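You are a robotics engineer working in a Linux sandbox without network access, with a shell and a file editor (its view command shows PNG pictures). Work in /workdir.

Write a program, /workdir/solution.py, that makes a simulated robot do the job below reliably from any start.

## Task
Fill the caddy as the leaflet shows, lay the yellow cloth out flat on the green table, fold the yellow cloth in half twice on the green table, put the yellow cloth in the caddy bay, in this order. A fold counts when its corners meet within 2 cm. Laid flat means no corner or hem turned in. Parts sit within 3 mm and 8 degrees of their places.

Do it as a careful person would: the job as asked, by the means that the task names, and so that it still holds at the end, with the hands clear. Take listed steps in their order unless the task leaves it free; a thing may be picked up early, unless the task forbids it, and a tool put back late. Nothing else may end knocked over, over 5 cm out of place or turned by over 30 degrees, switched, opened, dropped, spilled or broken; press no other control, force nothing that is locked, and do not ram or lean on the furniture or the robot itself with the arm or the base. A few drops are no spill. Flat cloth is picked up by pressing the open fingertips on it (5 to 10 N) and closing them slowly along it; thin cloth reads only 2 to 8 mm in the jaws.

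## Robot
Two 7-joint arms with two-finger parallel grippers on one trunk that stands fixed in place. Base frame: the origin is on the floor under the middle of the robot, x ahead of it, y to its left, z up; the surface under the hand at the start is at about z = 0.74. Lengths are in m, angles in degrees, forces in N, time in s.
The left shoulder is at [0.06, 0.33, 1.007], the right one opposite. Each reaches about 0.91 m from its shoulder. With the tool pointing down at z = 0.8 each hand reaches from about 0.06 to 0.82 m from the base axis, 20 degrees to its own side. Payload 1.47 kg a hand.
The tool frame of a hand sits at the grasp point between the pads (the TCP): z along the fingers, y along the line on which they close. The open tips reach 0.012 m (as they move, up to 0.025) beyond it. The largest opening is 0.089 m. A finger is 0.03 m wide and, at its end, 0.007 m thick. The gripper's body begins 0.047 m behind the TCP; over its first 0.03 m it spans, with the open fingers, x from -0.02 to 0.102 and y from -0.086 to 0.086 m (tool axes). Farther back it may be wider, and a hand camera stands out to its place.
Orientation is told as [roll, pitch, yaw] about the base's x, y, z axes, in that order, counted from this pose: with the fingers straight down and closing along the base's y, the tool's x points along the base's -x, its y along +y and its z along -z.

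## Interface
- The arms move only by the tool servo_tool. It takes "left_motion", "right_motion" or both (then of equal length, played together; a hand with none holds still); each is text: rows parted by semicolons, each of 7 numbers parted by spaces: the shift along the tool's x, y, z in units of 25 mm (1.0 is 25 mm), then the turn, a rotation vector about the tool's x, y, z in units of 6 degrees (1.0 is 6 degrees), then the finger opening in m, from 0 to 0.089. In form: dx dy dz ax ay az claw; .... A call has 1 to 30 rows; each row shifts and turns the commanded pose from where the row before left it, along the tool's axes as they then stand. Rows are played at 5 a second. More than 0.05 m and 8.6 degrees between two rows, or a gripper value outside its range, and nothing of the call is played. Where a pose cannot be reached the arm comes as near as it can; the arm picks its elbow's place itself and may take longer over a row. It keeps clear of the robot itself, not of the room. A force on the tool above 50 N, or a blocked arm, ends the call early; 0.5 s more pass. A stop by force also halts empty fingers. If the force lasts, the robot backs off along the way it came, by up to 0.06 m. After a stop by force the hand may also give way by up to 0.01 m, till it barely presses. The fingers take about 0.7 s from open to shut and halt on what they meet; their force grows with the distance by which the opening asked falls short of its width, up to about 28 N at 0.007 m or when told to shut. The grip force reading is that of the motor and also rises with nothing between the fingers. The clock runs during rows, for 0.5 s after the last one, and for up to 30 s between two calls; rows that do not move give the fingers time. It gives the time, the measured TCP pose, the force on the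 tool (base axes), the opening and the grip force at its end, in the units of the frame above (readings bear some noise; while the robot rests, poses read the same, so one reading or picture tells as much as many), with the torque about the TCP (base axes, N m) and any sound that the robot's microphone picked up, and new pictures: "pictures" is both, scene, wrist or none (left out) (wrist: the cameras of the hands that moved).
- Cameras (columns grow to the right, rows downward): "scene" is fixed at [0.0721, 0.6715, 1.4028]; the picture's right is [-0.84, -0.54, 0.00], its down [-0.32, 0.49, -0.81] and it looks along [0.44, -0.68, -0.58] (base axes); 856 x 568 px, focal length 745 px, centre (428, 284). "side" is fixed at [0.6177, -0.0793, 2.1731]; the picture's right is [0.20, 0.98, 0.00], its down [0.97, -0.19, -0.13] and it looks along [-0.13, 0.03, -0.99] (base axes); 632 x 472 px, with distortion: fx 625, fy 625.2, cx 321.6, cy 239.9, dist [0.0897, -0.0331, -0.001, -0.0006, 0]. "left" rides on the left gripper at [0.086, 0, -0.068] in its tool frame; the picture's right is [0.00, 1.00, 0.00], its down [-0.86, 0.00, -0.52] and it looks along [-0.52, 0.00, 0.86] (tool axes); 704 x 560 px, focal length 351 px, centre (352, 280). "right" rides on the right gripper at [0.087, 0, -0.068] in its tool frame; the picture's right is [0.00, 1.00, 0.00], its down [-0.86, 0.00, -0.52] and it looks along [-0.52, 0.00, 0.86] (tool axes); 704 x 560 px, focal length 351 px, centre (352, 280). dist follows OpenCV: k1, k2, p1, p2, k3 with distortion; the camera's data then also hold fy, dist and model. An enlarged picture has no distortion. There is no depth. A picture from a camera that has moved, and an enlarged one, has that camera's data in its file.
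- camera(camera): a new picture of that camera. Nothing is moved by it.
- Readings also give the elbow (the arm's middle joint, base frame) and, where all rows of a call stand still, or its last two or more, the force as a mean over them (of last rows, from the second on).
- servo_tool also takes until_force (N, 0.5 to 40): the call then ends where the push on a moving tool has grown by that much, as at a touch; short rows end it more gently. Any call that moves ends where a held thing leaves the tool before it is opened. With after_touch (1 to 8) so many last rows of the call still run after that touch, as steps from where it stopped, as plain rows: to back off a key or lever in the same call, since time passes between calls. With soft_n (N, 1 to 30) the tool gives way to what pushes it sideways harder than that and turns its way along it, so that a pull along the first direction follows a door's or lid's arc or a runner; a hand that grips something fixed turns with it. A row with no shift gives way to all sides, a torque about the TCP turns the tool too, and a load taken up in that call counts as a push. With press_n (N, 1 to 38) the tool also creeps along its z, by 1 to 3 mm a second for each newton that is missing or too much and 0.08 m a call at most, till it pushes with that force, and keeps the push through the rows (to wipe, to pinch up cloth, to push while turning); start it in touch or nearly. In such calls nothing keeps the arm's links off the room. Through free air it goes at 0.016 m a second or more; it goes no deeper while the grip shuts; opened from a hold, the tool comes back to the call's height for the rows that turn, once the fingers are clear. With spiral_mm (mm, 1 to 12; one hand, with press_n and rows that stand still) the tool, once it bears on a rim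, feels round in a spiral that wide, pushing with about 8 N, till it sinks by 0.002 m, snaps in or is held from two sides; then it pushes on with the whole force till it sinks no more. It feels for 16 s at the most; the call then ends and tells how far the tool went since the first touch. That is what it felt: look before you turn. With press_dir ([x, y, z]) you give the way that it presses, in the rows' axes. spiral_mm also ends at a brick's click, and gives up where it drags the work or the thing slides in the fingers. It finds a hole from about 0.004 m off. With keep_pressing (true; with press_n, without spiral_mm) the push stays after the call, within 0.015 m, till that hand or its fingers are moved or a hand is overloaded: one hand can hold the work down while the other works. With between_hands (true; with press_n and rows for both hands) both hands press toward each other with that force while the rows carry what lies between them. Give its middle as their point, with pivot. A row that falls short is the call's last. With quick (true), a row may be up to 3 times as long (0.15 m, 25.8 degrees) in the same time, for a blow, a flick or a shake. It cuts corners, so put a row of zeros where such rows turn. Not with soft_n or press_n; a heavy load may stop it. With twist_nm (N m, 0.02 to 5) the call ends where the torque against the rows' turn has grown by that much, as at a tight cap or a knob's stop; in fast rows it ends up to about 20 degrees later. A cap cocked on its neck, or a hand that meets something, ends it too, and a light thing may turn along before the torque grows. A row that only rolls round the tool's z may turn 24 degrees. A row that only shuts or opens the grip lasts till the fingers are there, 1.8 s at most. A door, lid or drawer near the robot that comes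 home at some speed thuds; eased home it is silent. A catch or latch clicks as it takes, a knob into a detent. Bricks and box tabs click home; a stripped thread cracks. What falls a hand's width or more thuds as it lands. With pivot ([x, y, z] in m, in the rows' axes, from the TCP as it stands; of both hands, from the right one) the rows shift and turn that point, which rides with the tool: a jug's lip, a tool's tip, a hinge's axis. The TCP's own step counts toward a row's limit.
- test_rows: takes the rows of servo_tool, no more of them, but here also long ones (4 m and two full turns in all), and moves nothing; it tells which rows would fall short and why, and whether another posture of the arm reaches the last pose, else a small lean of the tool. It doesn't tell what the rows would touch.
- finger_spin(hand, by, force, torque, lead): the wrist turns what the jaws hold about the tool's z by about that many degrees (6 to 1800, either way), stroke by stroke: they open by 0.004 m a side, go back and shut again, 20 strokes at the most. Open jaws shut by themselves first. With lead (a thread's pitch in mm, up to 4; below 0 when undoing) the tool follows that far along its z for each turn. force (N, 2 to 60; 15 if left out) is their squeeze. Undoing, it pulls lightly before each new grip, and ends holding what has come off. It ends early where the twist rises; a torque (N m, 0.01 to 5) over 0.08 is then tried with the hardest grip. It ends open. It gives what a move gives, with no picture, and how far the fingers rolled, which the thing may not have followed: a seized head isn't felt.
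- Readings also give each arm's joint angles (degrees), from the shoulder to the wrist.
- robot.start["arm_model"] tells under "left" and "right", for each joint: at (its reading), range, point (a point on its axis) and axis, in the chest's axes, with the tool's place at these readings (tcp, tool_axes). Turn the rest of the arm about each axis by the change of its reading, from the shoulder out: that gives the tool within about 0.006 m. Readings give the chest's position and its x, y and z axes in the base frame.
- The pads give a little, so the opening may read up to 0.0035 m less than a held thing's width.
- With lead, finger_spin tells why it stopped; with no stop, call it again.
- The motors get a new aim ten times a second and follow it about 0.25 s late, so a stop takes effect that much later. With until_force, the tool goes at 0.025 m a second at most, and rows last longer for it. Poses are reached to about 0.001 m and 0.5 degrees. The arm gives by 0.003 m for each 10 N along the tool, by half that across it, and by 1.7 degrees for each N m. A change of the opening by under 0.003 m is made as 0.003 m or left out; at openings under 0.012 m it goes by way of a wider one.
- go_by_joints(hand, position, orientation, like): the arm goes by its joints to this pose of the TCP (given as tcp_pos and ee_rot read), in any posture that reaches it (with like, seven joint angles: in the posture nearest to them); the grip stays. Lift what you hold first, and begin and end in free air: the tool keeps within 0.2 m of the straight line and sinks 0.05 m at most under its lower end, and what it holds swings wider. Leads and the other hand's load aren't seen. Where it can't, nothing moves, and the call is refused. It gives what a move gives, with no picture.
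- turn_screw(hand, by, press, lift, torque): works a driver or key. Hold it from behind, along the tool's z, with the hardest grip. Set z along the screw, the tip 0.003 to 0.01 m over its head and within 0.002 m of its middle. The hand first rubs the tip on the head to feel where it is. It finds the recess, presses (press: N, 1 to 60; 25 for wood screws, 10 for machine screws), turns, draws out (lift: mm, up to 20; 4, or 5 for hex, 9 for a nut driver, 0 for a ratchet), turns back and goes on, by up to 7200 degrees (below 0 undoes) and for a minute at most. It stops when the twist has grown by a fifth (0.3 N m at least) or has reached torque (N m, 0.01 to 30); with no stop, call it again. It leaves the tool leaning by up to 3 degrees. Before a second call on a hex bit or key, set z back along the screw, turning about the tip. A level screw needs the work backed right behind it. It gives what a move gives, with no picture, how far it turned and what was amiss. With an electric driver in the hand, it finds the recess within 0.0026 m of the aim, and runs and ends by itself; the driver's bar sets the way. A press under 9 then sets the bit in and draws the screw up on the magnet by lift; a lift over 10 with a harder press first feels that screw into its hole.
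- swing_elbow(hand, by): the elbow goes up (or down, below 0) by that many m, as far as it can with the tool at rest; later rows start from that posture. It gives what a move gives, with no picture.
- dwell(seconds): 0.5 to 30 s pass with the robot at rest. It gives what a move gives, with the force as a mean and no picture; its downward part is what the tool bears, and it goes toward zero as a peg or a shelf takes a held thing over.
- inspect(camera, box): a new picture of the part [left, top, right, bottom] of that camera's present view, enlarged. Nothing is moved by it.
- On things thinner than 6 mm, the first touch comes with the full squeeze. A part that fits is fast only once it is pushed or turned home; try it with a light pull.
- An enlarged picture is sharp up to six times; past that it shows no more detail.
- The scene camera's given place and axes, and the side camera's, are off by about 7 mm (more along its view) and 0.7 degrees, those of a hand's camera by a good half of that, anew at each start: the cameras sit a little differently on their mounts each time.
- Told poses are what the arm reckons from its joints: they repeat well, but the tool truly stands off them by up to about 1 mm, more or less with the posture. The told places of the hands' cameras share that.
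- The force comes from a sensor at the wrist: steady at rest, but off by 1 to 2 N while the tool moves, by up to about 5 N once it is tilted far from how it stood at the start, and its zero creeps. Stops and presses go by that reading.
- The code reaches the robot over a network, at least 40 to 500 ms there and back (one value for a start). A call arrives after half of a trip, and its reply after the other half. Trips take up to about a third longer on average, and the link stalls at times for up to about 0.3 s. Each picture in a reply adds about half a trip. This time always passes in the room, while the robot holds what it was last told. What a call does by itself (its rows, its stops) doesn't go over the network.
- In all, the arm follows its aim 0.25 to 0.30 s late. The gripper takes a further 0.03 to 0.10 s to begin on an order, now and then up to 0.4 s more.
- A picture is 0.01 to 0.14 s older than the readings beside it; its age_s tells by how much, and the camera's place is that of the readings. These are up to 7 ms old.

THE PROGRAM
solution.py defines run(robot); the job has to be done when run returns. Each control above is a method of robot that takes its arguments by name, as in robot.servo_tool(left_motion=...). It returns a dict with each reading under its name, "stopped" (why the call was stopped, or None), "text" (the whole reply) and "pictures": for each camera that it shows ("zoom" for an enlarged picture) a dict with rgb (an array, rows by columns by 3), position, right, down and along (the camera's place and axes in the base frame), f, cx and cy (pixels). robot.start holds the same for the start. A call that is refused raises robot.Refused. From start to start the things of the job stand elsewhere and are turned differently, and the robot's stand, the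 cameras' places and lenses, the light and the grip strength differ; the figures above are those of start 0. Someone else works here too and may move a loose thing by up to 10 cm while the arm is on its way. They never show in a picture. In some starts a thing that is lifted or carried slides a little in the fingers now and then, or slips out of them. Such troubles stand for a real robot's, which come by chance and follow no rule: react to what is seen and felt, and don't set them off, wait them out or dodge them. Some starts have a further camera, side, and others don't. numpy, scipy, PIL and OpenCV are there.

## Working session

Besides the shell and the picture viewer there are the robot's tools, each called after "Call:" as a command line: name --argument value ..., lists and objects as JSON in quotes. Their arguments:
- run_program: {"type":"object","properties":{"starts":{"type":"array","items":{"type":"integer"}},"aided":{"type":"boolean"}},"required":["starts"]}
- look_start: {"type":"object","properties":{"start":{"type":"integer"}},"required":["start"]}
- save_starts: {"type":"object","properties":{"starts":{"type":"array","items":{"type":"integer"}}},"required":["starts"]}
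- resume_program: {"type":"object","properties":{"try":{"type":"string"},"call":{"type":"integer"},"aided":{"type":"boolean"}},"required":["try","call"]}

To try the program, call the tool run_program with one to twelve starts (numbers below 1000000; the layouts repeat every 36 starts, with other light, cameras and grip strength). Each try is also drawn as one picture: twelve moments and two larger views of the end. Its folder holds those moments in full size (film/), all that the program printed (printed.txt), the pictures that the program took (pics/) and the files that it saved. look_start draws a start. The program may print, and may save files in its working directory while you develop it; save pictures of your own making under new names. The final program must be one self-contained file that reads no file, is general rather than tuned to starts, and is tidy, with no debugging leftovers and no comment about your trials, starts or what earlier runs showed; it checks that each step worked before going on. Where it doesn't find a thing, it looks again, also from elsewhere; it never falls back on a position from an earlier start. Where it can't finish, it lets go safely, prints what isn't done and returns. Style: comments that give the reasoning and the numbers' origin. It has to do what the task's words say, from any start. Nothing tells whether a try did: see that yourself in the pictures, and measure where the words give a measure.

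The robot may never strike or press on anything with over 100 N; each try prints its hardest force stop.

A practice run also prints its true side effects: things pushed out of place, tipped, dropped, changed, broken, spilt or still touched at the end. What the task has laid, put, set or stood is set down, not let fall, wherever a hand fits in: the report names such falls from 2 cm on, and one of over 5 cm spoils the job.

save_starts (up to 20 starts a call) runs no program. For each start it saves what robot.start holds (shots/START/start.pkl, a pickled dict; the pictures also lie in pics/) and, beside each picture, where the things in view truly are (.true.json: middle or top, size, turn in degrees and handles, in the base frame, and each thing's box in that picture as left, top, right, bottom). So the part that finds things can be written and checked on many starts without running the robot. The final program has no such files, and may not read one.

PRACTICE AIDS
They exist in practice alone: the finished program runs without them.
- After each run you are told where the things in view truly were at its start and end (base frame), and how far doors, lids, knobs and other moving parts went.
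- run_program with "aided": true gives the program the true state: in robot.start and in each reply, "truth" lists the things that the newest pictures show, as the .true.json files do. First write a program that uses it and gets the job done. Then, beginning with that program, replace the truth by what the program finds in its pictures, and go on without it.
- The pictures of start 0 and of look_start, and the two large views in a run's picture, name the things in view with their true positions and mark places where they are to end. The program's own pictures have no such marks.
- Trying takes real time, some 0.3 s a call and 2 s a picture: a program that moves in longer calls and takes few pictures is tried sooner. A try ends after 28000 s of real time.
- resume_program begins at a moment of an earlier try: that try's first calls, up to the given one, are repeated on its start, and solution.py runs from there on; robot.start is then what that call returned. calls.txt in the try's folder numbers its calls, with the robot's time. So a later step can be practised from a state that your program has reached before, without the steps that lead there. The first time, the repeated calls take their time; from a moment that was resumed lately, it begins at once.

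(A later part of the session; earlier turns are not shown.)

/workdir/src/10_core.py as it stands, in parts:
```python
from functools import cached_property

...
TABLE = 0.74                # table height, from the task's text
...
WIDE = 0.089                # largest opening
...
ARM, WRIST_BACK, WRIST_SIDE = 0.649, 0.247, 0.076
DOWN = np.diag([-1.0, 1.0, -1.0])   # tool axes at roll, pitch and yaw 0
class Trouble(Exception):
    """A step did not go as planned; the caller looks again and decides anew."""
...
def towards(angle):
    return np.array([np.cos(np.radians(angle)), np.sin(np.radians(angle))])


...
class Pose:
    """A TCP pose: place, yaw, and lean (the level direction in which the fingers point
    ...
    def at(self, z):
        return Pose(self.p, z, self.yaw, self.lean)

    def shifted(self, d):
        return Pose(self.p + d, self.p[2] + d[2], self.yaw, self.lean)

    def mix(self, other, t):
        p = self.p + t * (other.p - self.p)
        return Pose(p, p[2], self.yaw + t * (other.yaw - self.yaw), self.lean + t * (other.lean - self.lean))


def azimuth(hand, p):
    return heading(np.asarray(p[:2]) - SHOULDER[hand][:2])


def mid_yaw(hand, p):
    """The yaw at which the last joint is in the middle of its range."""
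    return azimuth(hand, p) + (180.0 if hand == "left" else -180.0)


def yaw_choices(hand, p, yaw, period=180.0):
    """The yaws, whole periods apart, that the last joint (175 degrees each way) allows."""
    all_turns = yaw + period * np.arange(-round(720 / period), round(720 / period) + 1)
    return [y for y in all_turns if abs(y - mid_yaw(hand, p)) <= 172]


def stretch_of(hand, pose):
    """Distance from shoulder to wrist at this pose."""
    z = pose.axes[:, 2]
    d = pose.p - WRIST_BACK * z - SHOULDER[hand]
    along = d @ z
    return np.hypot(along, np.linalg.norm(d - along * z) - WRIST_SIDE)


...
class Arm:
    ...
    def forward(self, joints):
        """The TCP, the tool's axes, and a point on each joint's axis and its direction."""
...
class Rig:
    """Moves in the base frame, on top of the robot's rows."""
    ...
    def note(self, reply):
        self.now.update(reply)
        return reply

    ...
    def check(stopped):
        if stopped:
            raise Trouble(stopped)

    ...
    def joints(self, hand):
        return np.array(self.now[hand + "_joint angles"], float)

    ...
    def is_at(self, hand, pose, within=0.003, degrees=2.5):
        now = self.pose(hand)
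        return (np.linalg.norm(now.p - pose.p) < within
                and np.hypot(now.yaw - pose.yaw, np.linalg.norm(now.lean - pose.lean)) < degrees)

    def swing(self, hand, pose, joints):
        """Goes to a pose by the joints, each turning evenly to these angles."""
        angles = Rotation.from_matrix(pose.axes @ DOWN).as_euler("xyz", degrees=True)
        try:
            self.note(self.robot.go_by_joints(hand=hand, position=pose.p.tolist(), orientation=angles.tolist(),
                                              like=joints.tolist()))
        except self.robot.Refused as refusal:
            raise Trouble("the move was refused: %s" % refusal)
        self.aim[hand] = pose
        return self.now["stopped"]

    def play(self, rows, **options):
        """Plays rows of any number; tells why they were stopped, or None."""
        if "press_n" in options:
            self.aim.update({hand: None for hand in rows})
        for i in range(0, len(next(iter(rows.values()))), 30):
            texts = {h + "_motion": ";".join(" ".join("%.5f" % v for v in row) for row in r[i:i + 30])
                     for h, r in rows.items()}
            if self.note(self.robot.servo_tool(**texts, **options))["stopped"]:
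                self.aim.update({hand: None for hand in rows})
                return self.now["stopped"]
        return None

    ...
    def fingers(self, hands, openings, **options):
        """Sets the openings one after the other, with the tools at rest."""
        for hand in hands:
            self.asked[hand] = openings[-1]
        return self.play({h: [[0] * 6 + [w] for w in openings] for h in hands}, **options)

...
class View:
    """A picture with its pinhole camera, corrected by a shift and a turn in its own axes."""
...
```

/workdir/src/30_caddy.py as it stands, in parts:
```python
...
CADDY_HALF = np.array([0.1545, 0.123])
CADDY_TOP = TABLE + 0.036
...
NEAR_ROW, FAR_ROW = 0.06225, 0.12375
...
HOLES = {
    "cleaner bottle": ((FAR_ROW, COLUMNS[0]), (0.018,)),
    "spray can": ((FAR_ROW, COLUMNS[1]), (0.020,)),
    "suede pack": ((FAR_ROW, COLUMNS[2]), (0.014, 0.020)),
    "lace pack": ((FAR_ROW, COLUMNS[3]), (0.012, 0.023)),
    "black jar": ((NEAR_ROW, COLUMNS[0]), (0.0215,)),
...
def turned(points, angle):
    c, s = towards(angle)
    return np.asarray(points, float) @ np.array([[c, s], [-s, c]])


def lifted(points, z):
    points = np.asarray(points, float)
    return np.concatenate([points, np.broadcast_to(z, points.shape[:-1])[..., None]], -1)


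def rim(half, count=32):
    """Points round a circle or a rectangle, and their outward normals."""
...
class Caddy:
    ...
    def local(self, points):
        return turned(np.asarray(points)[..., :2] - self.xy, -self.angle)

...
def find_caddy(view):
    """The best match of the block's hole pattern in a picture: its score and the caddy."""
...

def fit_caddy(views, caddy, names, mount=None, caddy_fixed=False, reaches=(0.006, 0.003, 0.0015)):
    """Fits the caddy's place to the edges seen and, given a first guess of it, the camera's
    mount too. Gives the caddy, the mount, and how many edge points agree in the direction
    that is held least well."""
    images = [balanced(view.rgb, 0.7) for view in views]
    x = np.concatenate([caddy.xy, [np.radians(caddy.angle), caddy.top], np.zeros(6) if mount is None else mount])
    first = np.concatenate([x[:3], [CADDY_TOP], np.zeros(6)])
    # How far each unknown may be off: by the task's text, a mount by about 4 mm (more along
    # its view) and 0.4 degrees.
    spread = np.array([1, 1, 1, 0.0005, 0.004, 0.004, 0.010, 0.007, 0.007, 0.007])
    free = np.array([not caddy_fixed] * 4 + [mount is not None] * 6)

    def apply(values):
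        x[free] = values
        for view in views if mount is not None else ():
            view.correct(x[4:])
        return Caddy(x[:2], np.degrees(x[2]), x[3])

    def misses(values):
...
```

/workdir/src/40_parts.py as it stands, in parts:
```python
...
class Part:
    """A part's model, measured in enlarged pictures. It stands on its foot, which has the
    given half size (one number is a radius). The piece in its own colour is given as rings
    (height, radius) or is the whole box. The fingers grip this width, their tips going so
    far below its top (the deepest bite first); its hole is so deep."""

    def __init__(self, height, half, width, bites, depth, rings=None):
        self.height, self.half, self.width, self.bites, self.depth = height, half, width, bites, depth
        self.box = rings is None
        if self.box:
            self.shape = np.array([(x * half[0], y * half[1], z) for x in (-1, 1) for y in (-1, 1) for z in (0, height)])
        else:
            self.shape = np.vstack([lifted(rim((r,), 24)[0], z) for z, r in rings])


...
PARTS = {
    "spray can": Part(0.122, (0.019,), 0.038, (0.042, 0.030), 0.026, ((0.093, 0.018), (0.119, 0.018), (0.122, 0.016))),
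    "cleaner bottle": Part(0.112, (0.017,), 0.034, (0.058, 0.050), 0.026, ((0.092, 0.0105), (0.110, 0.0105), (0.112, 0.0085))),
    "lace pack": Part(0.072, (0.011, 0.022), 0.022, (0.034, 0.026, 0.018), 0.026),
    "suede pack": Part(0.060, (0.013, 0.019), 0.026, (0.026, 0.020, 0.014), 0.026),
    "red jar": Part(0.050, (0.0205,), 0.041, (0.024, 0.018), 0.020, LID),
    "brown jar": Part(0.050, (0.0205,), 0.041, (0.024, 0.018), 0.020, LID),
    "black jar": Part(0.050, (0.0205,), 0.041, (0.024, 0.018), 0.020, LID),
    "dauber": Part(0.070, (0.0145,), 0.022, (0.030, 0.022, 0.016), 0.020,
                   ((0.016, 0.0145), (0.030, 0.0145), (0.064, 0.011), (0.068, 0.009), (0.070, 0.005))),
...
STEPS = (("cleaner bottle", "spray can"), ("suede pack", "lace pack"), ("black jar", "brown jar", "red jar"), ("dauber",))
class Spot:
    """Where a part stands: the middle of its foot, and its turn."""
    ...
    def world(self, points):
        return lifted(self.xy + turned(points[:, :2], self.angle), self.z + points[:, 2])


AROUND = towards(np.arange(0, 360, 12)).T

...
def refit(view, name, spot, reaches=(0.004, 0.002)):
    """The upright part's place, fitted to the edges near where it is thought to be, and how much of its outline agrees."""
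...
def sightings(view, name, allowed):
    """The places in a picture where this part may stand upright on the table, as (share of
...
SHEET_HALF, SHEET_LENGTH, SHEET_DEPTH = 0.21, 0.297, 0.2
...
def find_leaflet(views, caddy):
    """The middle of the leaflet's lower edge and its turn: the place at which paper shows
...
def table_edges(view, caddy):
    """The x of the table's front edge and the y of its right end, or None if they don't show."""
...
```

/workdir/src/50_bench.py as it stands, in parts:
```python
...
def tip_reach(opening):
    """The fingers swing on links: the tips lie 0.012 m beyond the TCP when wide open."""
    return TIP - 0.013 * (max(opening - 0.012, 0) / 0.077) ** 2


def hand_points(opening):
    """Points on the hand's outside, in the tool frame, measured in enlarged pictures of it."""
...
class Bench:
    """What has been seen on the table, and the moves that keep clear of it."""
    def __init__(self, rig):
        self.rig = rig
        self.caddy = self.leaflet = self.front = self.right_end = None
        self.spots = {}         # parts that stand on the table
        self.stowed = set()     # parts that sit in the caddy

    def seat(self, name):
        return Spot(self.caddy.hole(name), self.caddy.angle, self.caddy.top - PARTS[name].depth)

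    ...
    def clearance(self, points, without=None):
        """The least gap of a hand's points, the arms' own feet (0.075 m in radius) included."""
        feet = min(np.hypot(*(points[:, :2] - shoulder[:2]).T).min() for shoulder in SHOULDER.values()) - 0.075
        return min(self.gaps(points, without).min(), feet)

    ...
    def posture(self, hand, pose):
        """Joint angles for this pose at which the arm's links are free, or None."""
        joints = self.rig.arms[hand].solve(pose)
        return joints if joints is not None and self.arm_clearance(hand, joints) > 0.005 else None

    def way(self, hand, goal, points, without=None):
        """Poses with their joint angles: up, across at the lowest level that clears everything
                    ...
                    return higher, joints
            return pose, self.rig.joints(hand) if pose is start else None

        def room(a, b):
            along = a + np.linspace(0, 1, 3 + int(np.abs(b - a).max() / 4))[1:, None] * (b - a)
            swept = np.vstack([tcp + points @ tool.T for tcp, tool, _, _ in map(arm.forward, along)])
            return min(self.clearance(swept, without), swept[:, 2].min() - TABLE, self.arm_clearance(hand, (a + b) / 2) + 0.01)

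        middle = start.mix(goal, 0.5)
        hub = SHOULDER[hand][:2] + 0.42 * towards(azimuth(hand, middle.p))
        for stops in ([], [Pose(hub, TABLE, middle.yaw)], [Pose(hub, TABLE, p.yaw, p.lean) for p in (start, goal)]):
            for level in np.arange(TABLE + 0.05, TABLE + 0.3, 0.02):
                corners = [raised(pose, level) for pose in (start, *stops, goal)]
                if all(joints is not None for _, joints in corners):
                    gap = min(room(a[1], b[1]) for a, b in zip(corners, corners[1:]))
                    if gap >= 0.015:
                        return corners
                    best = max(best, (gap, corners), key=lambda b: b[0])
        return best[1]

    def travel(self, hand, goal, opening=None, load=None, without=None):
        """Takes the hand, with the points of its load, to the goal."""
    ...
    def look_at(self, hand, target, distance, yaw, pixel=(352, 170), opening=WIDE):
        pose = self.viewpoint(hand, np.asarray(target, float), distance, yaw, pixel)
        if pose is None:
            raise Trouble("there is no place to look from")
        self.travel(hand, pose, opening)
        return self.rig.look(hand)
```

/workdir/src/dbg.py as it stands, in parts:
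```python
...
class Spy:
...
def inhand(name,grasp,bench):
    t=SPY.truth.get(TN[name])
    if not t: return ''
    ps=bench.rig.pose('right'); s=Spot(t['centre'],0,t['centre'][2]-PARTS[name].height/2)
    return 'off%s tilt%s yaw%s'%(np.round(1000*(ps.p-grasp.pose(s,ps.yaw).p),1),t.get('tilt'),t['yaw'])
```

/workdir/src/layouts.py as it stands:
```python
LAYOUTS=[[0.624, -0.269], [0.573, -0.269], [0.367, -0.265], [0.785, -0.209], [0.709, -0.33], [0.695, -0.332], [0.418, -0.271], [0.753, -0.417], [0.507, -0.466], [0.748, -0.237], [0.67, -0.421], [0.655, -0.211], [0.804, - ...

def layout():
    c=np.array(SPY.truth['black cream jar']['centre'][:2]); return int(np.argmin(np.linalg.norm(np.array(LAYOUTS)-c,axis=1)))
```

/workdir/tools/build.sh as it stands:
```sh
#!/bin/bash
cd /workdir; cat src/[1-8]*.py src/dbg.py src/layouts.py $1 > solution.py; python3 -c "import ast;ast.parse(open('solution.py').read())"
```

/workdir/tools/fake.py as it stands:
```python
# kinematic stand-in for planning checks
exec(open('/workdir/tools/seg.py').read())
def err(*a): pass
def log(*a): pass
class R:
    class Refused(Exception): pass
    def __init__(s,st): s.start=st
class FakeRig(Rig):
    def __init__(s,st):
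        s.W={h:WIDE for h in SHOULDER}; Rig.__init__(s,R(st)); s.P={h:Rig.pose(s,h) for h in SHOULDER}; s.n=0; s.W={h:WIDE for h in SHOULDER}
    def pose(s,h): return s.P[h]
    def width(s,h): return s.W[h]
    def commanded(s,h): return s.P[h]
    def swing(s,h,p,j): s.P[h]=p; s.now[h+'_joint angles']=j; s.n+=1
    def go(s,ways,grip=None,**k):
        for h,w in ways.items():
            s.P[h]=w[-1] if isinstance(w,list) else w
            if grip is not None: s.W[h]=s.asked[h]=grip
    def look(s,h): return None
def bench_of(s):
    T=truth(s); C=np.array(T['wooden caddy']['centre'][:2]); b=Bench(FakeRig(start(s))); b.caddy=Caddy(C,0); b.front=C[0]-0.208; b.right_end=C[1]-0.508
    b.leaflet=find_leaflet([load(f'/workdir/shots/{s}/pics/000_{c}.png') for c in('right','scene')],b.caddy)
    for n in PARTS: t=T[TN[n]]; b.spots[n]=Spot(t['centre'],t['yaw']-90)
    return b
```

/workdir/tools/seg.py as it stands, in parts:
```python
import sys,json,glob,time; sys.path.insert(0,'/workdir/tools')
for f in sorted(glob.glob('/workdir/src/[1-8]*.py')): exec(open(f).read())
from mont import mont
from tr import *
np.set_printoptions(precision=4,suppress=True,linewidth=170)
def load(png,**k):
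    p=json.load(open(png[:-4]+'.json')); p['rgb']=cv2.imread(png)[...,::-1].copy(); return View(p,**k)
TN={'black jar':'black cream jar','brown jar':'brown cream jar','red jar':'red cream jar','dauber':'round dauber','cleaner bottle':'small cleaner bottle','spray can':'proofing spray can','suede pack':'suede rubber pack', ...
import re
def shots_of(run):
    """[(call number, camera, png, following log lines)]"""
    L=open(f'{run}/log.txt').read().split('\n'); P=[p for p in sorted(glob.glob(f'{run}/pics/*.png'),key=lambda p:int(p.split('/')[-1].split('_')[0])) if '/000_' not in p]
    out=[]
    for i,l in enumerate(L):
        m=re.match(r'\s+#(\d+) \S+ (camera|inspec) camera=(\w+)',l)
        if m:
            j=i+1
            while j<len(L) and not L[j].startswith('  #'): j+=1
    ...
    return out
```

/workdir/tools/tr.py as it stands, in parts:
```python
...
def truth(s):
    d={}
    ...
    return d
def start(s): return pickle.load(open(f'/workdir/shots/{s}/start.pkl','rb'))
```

```bash
cd /workdir; python3 - <<'E'
s=open('src/10_core.py').read()
a=s.index("    def swing("); b=s.index("    def play(")
s=s[:a]+'''    def swing(self, hand, pose, joints):
        """Goes to a pose by the joints, each turning evenly to these angles. The robot refuses
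        a swing that strays far from the straight line; such a one is made in three parts."""
        def attempt(position, axes, like):
            angles = Rotation.from_matrix(axes @ DOWN).as_euler("xyz", degrees=True)
            try:
                self.note(self.robot.go_by_joints(hand=hand, position=position.tolist(), orientation=angles.tolist(), like=like.tolist()))
            except self.robot.Refused:
                return "the move was refused"
            return self.now["stopped"]

        first, self.aim[hand] = self.joints(hand), pose
        stopped = attempt(pose.p, pose.axes, joints)
        if stopped == "the move was refused":
            for between in (first + (joints - first) / 3, joints - (joints - first) / 3):
                self.check(attempt(*self.arms[hand].forward(between)[:2], between))
            stopped = attempt(pose.p, pose.axes, joints)
        return stopped

'''+s[b:]
open('src/10_core.py','w').write(s)

s=open('src/30_caddy.py').read()
s=s.replace('''def fit_caddy(views, caddy, names, mount=None, caddy_fixed=False, reaches=(0.006, 0.003, 0.0015)):
    """Fits the caddy's place to the edges seen and, given a first guess of it, the camera's
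    mount too. Gives the caddy, the mount, and how many edge points agree in the direction
    that is held least well."""''','''def fit_caddy(views, caddy, names, reaches, doubt=1.0, mount=None):
    """Fits the caddy's place, which is in doubt by so much (m), to the edges seen and, given
    a first guess of it, the camera's mount too. Gives the caddy, the mount, and how many edge
    points agree in the direction that is held least well."""''')
s=s.replace("spread = np.array([1, 1, 1, 0.0005,","spread = np.array([doubt, doubt, doubt / 0.15, 0.0005,")
s=s.replace("free = np.array([not caddy_fixed] * 4 + [mount is not None] * 6)","free = np.array([True] * 3 + [mount is not None] * 7)")
open('src/30_caddy.py','w').write(s)

s=open('src/50_bench.py').read()
s=s.replace('''        self.spots = {}         # parts that stand on the table
''','''        self.spots = {}         # parts that stand on the table
        self.trust = {}         # how well each was seen there
        self.mirages = []       # places at which a close look did not show the part after all
''')
s=s.replace('''        middle = start.mix(goal, 0.5)
''','''        # A part whose place is not sure might stand anywhere.
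        lowest = max([0.05] + [PARTS[n].height + 0.02 for n in set(PARTS) - self.stowed if self.trust.get(n, 0) < SURE])
        middle = start.mix(goal, 0.5)
''').replace("np.arange(TABLE + 0.05, TABLE + 0.3, 0.02)","np.arange(TABLE + lowest, TABLE + 0.3, 0.02)")
open('src/50_bench.py','w').write(s)

s=open('src/40_parts.py').read()
s=s.replace('''AROUND = towards''','''# The share of its outline that agrees with a picture's edges is over 0.65 for a part seen from
# close by, and mostly over 0.45 from afar; other things of its colour come up to 0.57.
LIKELY, SURE = 0.42, 0.62
AROUND = towards''')
s=s.replace('''    (height, radius) or is the whole box. The fingers grip this width, their tips going so
    far below its top (the deepest bite first); its hole is so deep."""''','''    (height, radius) or is the whole box. The fingers grip it at one of these widths, their
    tips going so far below its top (the deepest bite first); its hole is so deep."""''')
s=s.replace("half, width, bites, depth, rings=None","half, widths, bites, depth, rings=None").replace("self.half, self.width, self.bites, self.depth = height, half, width, bites, depth","self.half, self.widths, self.bites, self.depth = height, half, widths, bites, depth")
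for a,b in (("(0.019,), 0.038,","(0.019,), (0.038,),"),("(0.017,), 0.034,","(0.017,), (0.034,),"),("0.022), 0.022,","0.022), (0.022, 0.044),"),("0.019), 0.026,","0.019), (0.026, 0.038),"),("(0.0205,), 0.041,","(0.0205,), (0.041,),"),("(0.0145,), 0.022,","(0.0145,), (0.022,),")):
    assert a in s,a; s=s.replace(a,b)
open('src/40_parts.py','w').write(s)
E
cat > src/60_fill.py <<'E'


# ---------------------------------------------------------------- getting to know the table

def empty_holes(bench):
    return [name for name in HOLES if name not in bench.stowed]


def block_middle(bench):
    return lifted(bench.caddy.world(((NEAR_ROW + FAR_ROW) / 2 - 0.01, 0)), CADDY_TOP)


def search_caddy(bench):
    """Finds the caddy roughly: in what the cameras show now, else from above with the right hand."""
    rig = bench.rig
    for y in (None, -0.15, -0.4, 0.05):
        if y is not None:
            rig.go({"right": [rig.pose("right").at(1.08), Pose((0.36, y), 1.1, azimuth("right", (0.36, y)) - 60)]})
        views = [View(rig.robot.camera(camera="scene")["pictures"]["scene"]), rig.look("left"), rig.look("right")]
        # True matches score 0.6 to 0.97 and false ones up to 0.65.
        score, caddy = max((find_caddy(view) for view in views), key=lambda match: match[0])
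        if score > 0.72:
            bench.caddy = caddy
            return views
    raise Trouble("the caddy was not found")


def calibrate(bench, hand):
    """The hand cameras sit some millimetres off, and the holes leave one millimetre of play.
    Views of the caddy from two places far apart and from other sides and heights tell the
    camera's error and the caddy's place apart."""
    rig = bench.rig
    side = np.sign(rig.pose(hand).yaw - mid_yaw(hand, rig.pose(hand).p)) or 1
    for _ in range(3):
        middle, views = mid_yaw(hand, block_middle(bench)), []
        for turn, distance, column in ((130, 0.32, 200), (130, 0.32, 500), (40, 0.2, 352), (-50, 0.26, 352)):
            try:
                views.append(bench.look_at(hand, block_middle(bench), distance, middle + side * turn, (column, 180)))
            except Trouble:
                continue
        score, caddy = max(map(find_caddy, views), key=lambda match: match[0], default=(0, None))
        if score > 0.72:
            bench.caddy = caddy
        if len(views) >= 3:
            caddy, mount, support = fit_caddy(views, bench.caddy, HOLES, (0.009, 0.006, 0.003, 0.0015), mount=rig.mount[hand])
            log('CAL',hand,caddy.xy,caddy.angle,caddy.top,mount,support)
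            if support > 100:
                bench.caddy, rig.mount[hand] = caddy, mount
                return views
        side = -side
    raise Trouble("the caddy's edges were not seen well")


def note_parts(bench, view, wanted=None):
    """Takes the places of the parts that this picture shows better than they are known, or
    surely; gives how well it shows each."""
    def allowed(xy):
        leaflet = turned(xy - bench.leaflet.xy, -bench.leaflet.angle) if bench.leaflet else (-1, 0)
        return (np.any(np.abs(bench.caddy.local(xy)) > CADDY_HALF) and bench.front < xy[0] < bench.front + 0.68
                and bench.right_end < xy[1] < bench.caddy.xy[1] + 0.3 and (leaflet[0] < 0 or abs(leaflet[1]) > SHEET_HALF)
                and not any(n == name and np.linalg.norm(xy - place) < 0.02 for n, place in bench.mirages))

    shares = {}
    for name in set(PARTS) - bench.stowed:
        known = bench.spots.get(name)
        found = sightings(view, name, allowed) + ([refit(view, name, known)] if known else [])
        shares[name], spot = max(found, key=lambda f: f[0], default=(0, None))
        log('   see',name,'%.2f'%shares[name],spot and err(name,spot)) if name==wanted else 0
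        if shares[name] > LIKELY:
            # What is printed on the leaflet or lies on the floor shifts from one view to the next.
            trust = shares[name] + 0.2 * bool(known and np.linalg.norm(spot.xy - known.xy) < 0.006)
            if trust > min(bench.trust.get(name, 0), SURE):
                if known and np.linalg.norm(spot.xy-known.xy)>0.008: log('   MOVED',name,spot.xy-known.xy,err(name,spot),trust)
                bench.spots[name], bench.trust[name] = spot, trust
    return shares


def survey_parts(bench, names):
    """Looks over the table right of the caddy, from one place after another, till these parts are seen."""
    middle = (bench.right_end + bench.caddy.xy[1] - CADDY_HALF[1]) / 2
    for ahead, aside, distance in ((0.3, 0, 0.38), (0.14, 0, 0.34), (0.42, -0.05, 0.3), (0.3, 0.12, 0.3), (0.15, -0.1, 0.3),
                                   (0.25, 0.3, 0.36), (0.15, 0.5, 0.36)):
        if all(bench.trust.get(name, 0) > (SURE if aside < 0.2 else LIKELY) for name in names):
            break
        target = (bench.front + ahead, middle + aside, TABLE)
        yaw = np.clip(bench.rig.pose("right").yaw, *(mid_yaw("right", target) + np.array([-150, 150])))
        try:
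            note_parts(bench, bench.look_at("right", target, distance, yaw))
        except Trouble:
            continue


def park(bench, hand):
    """Takes a hand out of the other's way, to its own side of the caddy."""
    side = 1 if hand == "left" else -1
    xy = (0.42, side * max(0.3, side * bench.caddy.xy[1] + (0.42 if hand == "left" else 0.12)))
    bench.travel(hand, Pose(xy, 1.06, mid_yaw(hand, xy) - side * 90))


def get_bearings(bench):
    """Finds the caddy, the leaflet and the table's edges, and sets both hand cameras right."""
    rig = bench.rig
    views = search_caddy(bench)[1:]
    bench.leaflet = find_leaflet(views, bench.caddy)
    park(bench, "left")
    views = calibrate(bench, "right")
    bench.leaflet = find_leaflet(views, bench.caddy) or bench.leaflet
    for ahead in (-0.1, 0.0, -0.16):
        view = bench.look_at("right", lifted(bench.caddy.world((ahead, -0.3)), TABLE), 0.36, rig.pose("right").yaw)
        edges = table_edges(view, bench.caddy)
        if edges:
            bench.front, bench.right_end = edges
            log('EDGES',np.array(edges)-bench.caddy.xy,bench.leaflet and (bench.leaflet.xy,bench.leaflet.angle))
            note_parts(bench, view)
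            return
    raise Trouble("the table's edges were not seen")


def track_caddy(bench, view):
    """Follows small shifts of the caddy, as when a part rubs on a rim; False if this picture
    does not show it near its place."""
    caddy, _, support = fit_caddy([view], bench.caddy, empty_holes(bench), (0.005, 0.002), doubt=0.002)
    log('   CADDY',1000*(caddy.xy-SPY.truth['wooden caddy']['centre'][:2]),'held',1000*(bench.caddy.xy-SPY.truth['wooden caddy']['centre'][:2]),'%.1f %.1f'%(caddy.angle,SPY.truth['wooden caddy']['yaw']+90),support)
    if support > 5:
        bench.caddy = caddy
    return support > 5


def find_caddy_again(bench, hand):
    """Looks at the caddy from high above, for it may have been moved."""
    for turn in (0, 70, -70):
        target = lifted(bench.caddy.xy, CADDY_TOP)
        view = bench.look_at(hand, target, 0.36, np.clip(bench.rig.pose(hand).yaw + turn, *(mid_yaw(hand, target) + np.array([-150, 150]))))
        fits = [fit_caddy([view], guess, empty_holes(bench), (0.009, 0.006, 0.003, 0.0015)) for guess in (bench.caddy, find_caddy(view)[1])]
        caddy, _, support = max(fits, key=lambda fit: fit[2])
        log('AGAIN',[f[2] for f in fits],caddy.xy-SPY.truth['wooden caddy']['centre'][:2])
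        if support > 8:
            bench.caddy = caddy
            return
    raise Trouble("the caddy was not found again")


# ---------------------------------------------------------------- filling the caddy

class Grasp:
    """How a part is held: across which of its widths, the bite, the slant of the tool about the
    line of the jaws (it lengthens the reach and keeps the pads upright), and the yaws at which
    it is taken and put in."""

    def __init__(self, part, across, bite, slant):
        self.part, self.across, self.bite, self.slant = part, across, bite, slant
        self.width = part.widths[across]
        self.opening = self.width + 0.012
        self.take_yaw = self.put_yaw = None

    def pose(self, spot, yaw):
        pose = Pose((0, 0), 0, yaw, -self.slant * towards(yaw))
        # The part's axis passes 12 mm behind the tips; the pad's lowest corner makes the bite.
        cos, sin = towards(abs(self.slant))
        height = spot.z + self.part.height - self.bite + 0.012 * cos + 0.015 * sin
        return pose.shifted(lifted(spot.xy, height) - pose.world((0, 0, tip_reach(self.width) - 0.012)))

    def holds(self, rig):
        return rig.asked["right"] == 0 and abs(rig.width("right") - self.width) < 0.005

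    def load(self):
        """Points on the part's lower half, in the tool frame."""
        spot = Spot((0, 0), 90 * (1 - self.across))
        pose = self.pose(spot, 0)
        return (spot.world(np.vstack([lifted(rim(self.part.half, 12)[0], z) for z in (0, self.part.height / 2)])) - pose.p) @ pose.axes


def plan_grasp(bench, name, shunned):
    """The grasp with the most room, both on the table and in the caddy, or None."""
    part, best = PARTS[name], (-np.inf, None)

    def best_yaw(grasp, spot, near, avoid, enough, lift):
        scored, points = [], hand_points(grasp.opening)
        for yaw in yaw_choices("right", spot.xy, spot.angle + 90 * (1 - grasp.across), 180 if part.box else 10):
            pose = grasp.pose(spot, yaw)
            if stretch_of("right", pose.shifted((0, 0, lift))) < ARM - 0.01:
                gap = min(bench.clearance(pose.world(points), name), enough)
                limit = max(0, abs(yaw - mid_yaw("right", spot.xy)) - 150)
                failed = sum(abs(yaw - y) < 25 for y in avoid)
                # In metres of room: 100 degrees of turning cost 1 mm, as do 5 near the joint's end.
                scored.append((gap - 1e-5 * abs(yaw - near) - 2e-4 * limit - 0.01 * (gap < 0.002) - 0.004 * failed, yaw, pose))
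        for score, yaw, pose in sorted(scored, key=lambda s: -s[0]):
            low, high = (bench.posture("right", p) for p in (pose, pose.shifted((0, 0, lift))))
            # The wrist must not pass through its straight position on the way down.
            if low is not None and high is not None and low[5] * high[5] > 60:
                return score, yaw
        return -np.inf, None

    for slant, across, (rank, bite) in product((0, 10, -10, 20, -20, 30, -30, 40, -40), range(len(part.widths)), enumerate(part.bites)):
        cost = 1e-4 * abs(slant) + 0.001 * across + 0.002 * rank
        if 0.015 - cost > best[0]:
            grasp = Grasp(part, across, bite, slant)
            taking, grasp.take_yaw = best_yaw(grasp, bench.spots[name], bench.rig.pose("right").yaw, shunned, 0.01, 0.09)
            if grasp.take_yaw is not None:
                putting, grasp.put_yaw = best_yaw(grasp, bench.seat(name), grasp.take_yaw, shunned, 0.005, 0.06)
                if taking + putting - cost > best[0]:
                    best = (taking + putting - cost, grasp)
    return best[1]


def locate_part(bench, name, shunned):
    """Finds a part and looks at it from straight above, where an error in height does not turn
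    into one in place."""
    for _ in range(5):
        if name not in bench.spots:
            survey_parts(bench, [name])
        if name not in bench.spots:
            bench.mirages.clear()
            raise Trouble("it was not found")
        thought, grasp = bench.spots[name], plan_grasp(bench, name, shunned)
        yaw = grasp.take_yaw if grasp else mid_yaw("right", thought.xy)
        view = bench.look_at("right", lifted(thought.xy, TABLE + PARTS[name].height), 0.17, yaw, (352, 110), grasp.opening if grasp else WIDE)
        bench.trust[name] = 0
        share = note_parts(bench, view, name)[name]
        if share > LIKELY and np.linalg.norm(bench.spots[name].xy - thought.xy) > 0.015:
            continue
        if share > SURE:
            return
        bench.trust[name] = 0
        bench.mirages.append((name, bench.spots.pop(name).xy))
    raise Trouble("it was not seen well")


def grip_part(bench, name, grasp):
    rig, spot = bench.rig, bench.spots[name]
    pose = grasp.pose(spot, grasp.take_yaw)
    bench.travel("right", pose.shifted((0, 0, grasp.bite + 0.02)), grasp.opening)
    # A last look from just above it, since things may be moved while the arm is on its way.
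    share, seen = refit(rig.look("right"), name, spot)
    log('   hover',name,'%.2f'%share,err(name,seen))
    if share < LIKELY or np.linalg.norm(seen.xy - spot.xy) > 0.004:
        raise Trouble("it is not where it was")
    if rig.go({"right": pose}, speed=0.025, until_force=4) or not rig.is_at("right", pose):
        raise Trouble("the fingers did not get down beside it")
    rig.fingers(["right"], [0.0])
    if not grasp.holds(rig):
        raise Trouble("the grip has the wrong width")
    # The first centimetres are taken gently, as they show whether the grip bears it.
    rig.check(rig.go({"right": pose.shifted((0, 0, 0.03))}, speed=0.05))


def insert_part(bench, name, grasp):
    """Carries the held part to its hole and lowers it in."""
    rig, depth = bench.rig, grasp.part.depth
    for _ in range(2):
        bench.travel("right", grasp.pose(bench.seat(name), grasp.put_yaw).shifted((0, 0, depth + 0.025)), load=grasp.load(), without=name)
        angle = bench.caddy.angle
        view=rig.look("right"); log('   INHAND',name,inhand(name,grasp,bench),rig.width('right'))
        if track_caddy(bench, view):
            break
        return False
    if not grasp.holds(rig):
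        raise Trouble("it slipped out of the fingers")
    seated = grasp.pose(bench.seat(name), grasp.put_yaw + bench.caddy.angle - angle)
    rig.go({"right": [seated.shifted((0, 0, depth + 0.015)), seated.shifted((0, 0, -0.002))]}, speed=0.025, until_force=4)
    # On the rim a rounded foot sinks in by up to 3 mm; in the hole, a part that has slid down in
    # the fingers stops the hand up to 7 mm early.
    on_rim = lambda: rig.pose("right").p[2] - seated.p[2] > depth - 0.008
    log('   PUT',name,'short',rig.pose("right").p[2] - seated.p[2])
    if on_rim():
        down = rig.pose("right").axes.T @ (0, 0, -1)
        rig.play({"right": [[0] * 7] * 3}, press_n=6, spiral_mm=4, press_dir=[float(v) for v in down])
        rig.look('right'); log('   SPIRAL',name,rig.pose('right').p-seated.p,inhand(name,grasp,bench))
    if on_rim():
        rig.go({"right": rig.pose("right").shifted((0, 0, 0.025))}, speed=0.05)
        raise Trouble("it did not go into its hole")
    return True


def let_go(bench, grasp):
    rig = bench.rig
    rig.fingers(["right"], [grasp.width + 0.008] * 2)
    rig.go({"right": rig.commanded("right").shifted((0, 0, grasp.bite + 0.03))}, speed=0.12)


def set_back(bench, name, grasp):
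    """Stands a held part where it was taken from or, failing that, on what is below it."""
    rig = bench.rig
    try:
        bench.travel("right", grasp.pose(bench.spots[name], grasp.take_yaw).shifted((0, 0, 0.025)), load=grasp.load(), without=name)
    except Trouble:
        pass
    rig.go({"right": rig.pose("right").at(grasp.pose(bench.spots[name], 0).p[2] - 0.002)}, speed=0.025, until_force=3)


def stow_part(bench, name):
    """Brings one part into its hole, in up to five attempts; gives what went wrong last, or None."""
    rig, shunned = bench.rig, []
    for _ in range(5):
        grasp = None
        try:
            locate_part(bench, name, shunned)
            grasp = plan_grasp(bench, name, shunned)
            if grasp is None:
                raise Trouble("it is out of reach")
            log('PLAN',name,grasp.across,grasp.bite,grasp.slant,grasp.take_yaw,grasp.put_yaw)
            grip_part(bench, name, grasp)
            if not insert_part(bench, name, grasp):
                set_back(bench, name, grasp)
                let_go(bench, grasp)
                find_caddy_again(bench, "right")
                continue
            let_go(bench, grasp)
            bench.stowed.add(name)
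            del bench.spots[name]
            share,seen=refit(rig.look('right'),name,bench.seat(name)); log('DONE',name,'%.2f'%share,1000*(seen.xy-bench.seat(name).xy),err(name,bench.seat(name)),SPY.truth[TN[name]]['foot_top_z'],SPY.truth[TN[name]]['tilt'])
            return None
        except Trouble as trouble:
            problem = trouble
            log('TROUBLE',name,str(trouble),SPY.truth.get(TN[name])); print(name,trouble)
            if grasp:
                shunned.append(grasp.take_yaw)
                if grasp.holds(rig):
                    set_back(bench, name, grasp)
                let_go(bench, grasp)
    return problem


def fill_caddy(bench):
    survey_parts(bench, PARTS)
    log('SURVEY',{n:round(float(t),2) for n,t in bench.trust.items()})
    for step in STEPS:
        for name in step:
            stow_part(bench, name)
E
sed -i 's/^from functools import cached_property/from functools import cached_property\nfrom itertools import product/' src/10_core.py
cat > exp3.py <<'E'

def run(robot):
    global SPY,VAR
    SPY=robot=Spy(robot); rig=Rig(robot); VAR=layout(); bench=Bench(rig)
    try:
        get_bearings(bench); caddy=bench.caddy
        park(bench,'right'); calibrate(bench,'left'); bench.caddy=caddy; park(bench,'left')
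        fill_caddy(bench)
        find_caddy_again(bench,'right')
    except Trouble as t: print('TROUBLE',t)
E
cat > /tmp/c.py <<'E'
exec(open('/workdir/tools/fake.py').read())
for s in range(int(sys.argv[1]),36,2):
    b=bench_of(s); rig=b.rig; b.trust={n:1 for n in PARTS}
    o=[];t0=time.time()
    for h,g in(('right','left'),('left','right')):
        try: park(b,g)
        except Trouble as t: o.append('PARK '+g+str(t))
        middle=mid_yaw(h, block_middle(b)); side=np.sign(rig.pose(h).yaw - mid_yaw(h, rig.pose(h).p))
        for turn, distance, column in ((130, 0.32, 200), (130, 0.32, 500), (40, 0.2, 352), (-50, 0.26, 352)):
            try: b.look_at(h, block_middle(b), distance, middle + side * turn, (column, 180))
            except Trouble as t: o.append('CAL %s %d %s'%(h,turn,str(t)[:15]))
    for n in sum(STEPS,()):
        g=plan_grasp(b,n,[]); sp=b.spots[n]
        if g is None: o.append(n+' NONE'); continue
        p1,p2=g.pose(sp,g.take_yaw),g.pose(b.seat(n),g.put_yaw)
        c1=b.clearance(p1.world(hand_points(g.opening)),n); c2=b.clearance(p2.world(hand_points(g.opening)),n)
        if c1<0.004 or c2<0.002 or abs(g.slant)>20: o.append('%s(%d,%d,%d c%.0f/%.0f)'%(n[:3],g.across,g.slant,g.bite*1000,c1*1000,c2*1000))
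        try:
            b.look_at("right", lifted(sp.xy, TABLE + PARTS[n].height), 0.17, g.take_yaw, (352, 110), g.opening)
            b.travel('right',p1.shifted((0,0,g.bite+0.02)),g.opening); rig.go({'right':p1.shifted((0,0,0.03))},grip=g.width)
            b.travel('right',p2.shifted((0,0,g.part.depth+0.025)),load=g.load(),without=n); rig.go({'right':p2.shifted((0,0,g.bite+0.03))})
        except Trouble as t: o.append(n+' '+str(t))
        b.spots.pop(n,None); b.stowed.add(n)
    if o: print(s,*o)
E
python3 /tmp/c.py 0 & python3 /tmp/c.py 1; wait
```

```text
32 cle(0,30,58 c26/37) sue(0,-40,26 c14/17)
23 bla(0,30,24 c13/16)
31 sue(0,-30,26 c7/17) lac(0,40,34 c6/21)
```

```bash
cd /workdir; python3 - <<'E'
s=open('src/60_fill.py').read()
a=s.index("    for _ in range(2):\n        bench.travel"); b=s.index("    if not grasp.holds(rig):\n        raise Trouble(\"it slipped")
s=s[:a]+'''    angle = bench.caddy.angle
    bench.travel("right", grasp.pose(bench.seat(name), grasp.put_yaw).shifted((0, 0, depth + 0.025)), load=grasp.load(), without=name)
    view=rig.look("right"); log('   INHAND',name,inhand(name,grasp,bench),rig.width('right'))
    if not track_caddy(bench, view):
        return False
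'''+s[b:]
open('src/60_fill.py','w').write(s)
E
tools/build.sh exp3.py
```

```text
(no output)
```

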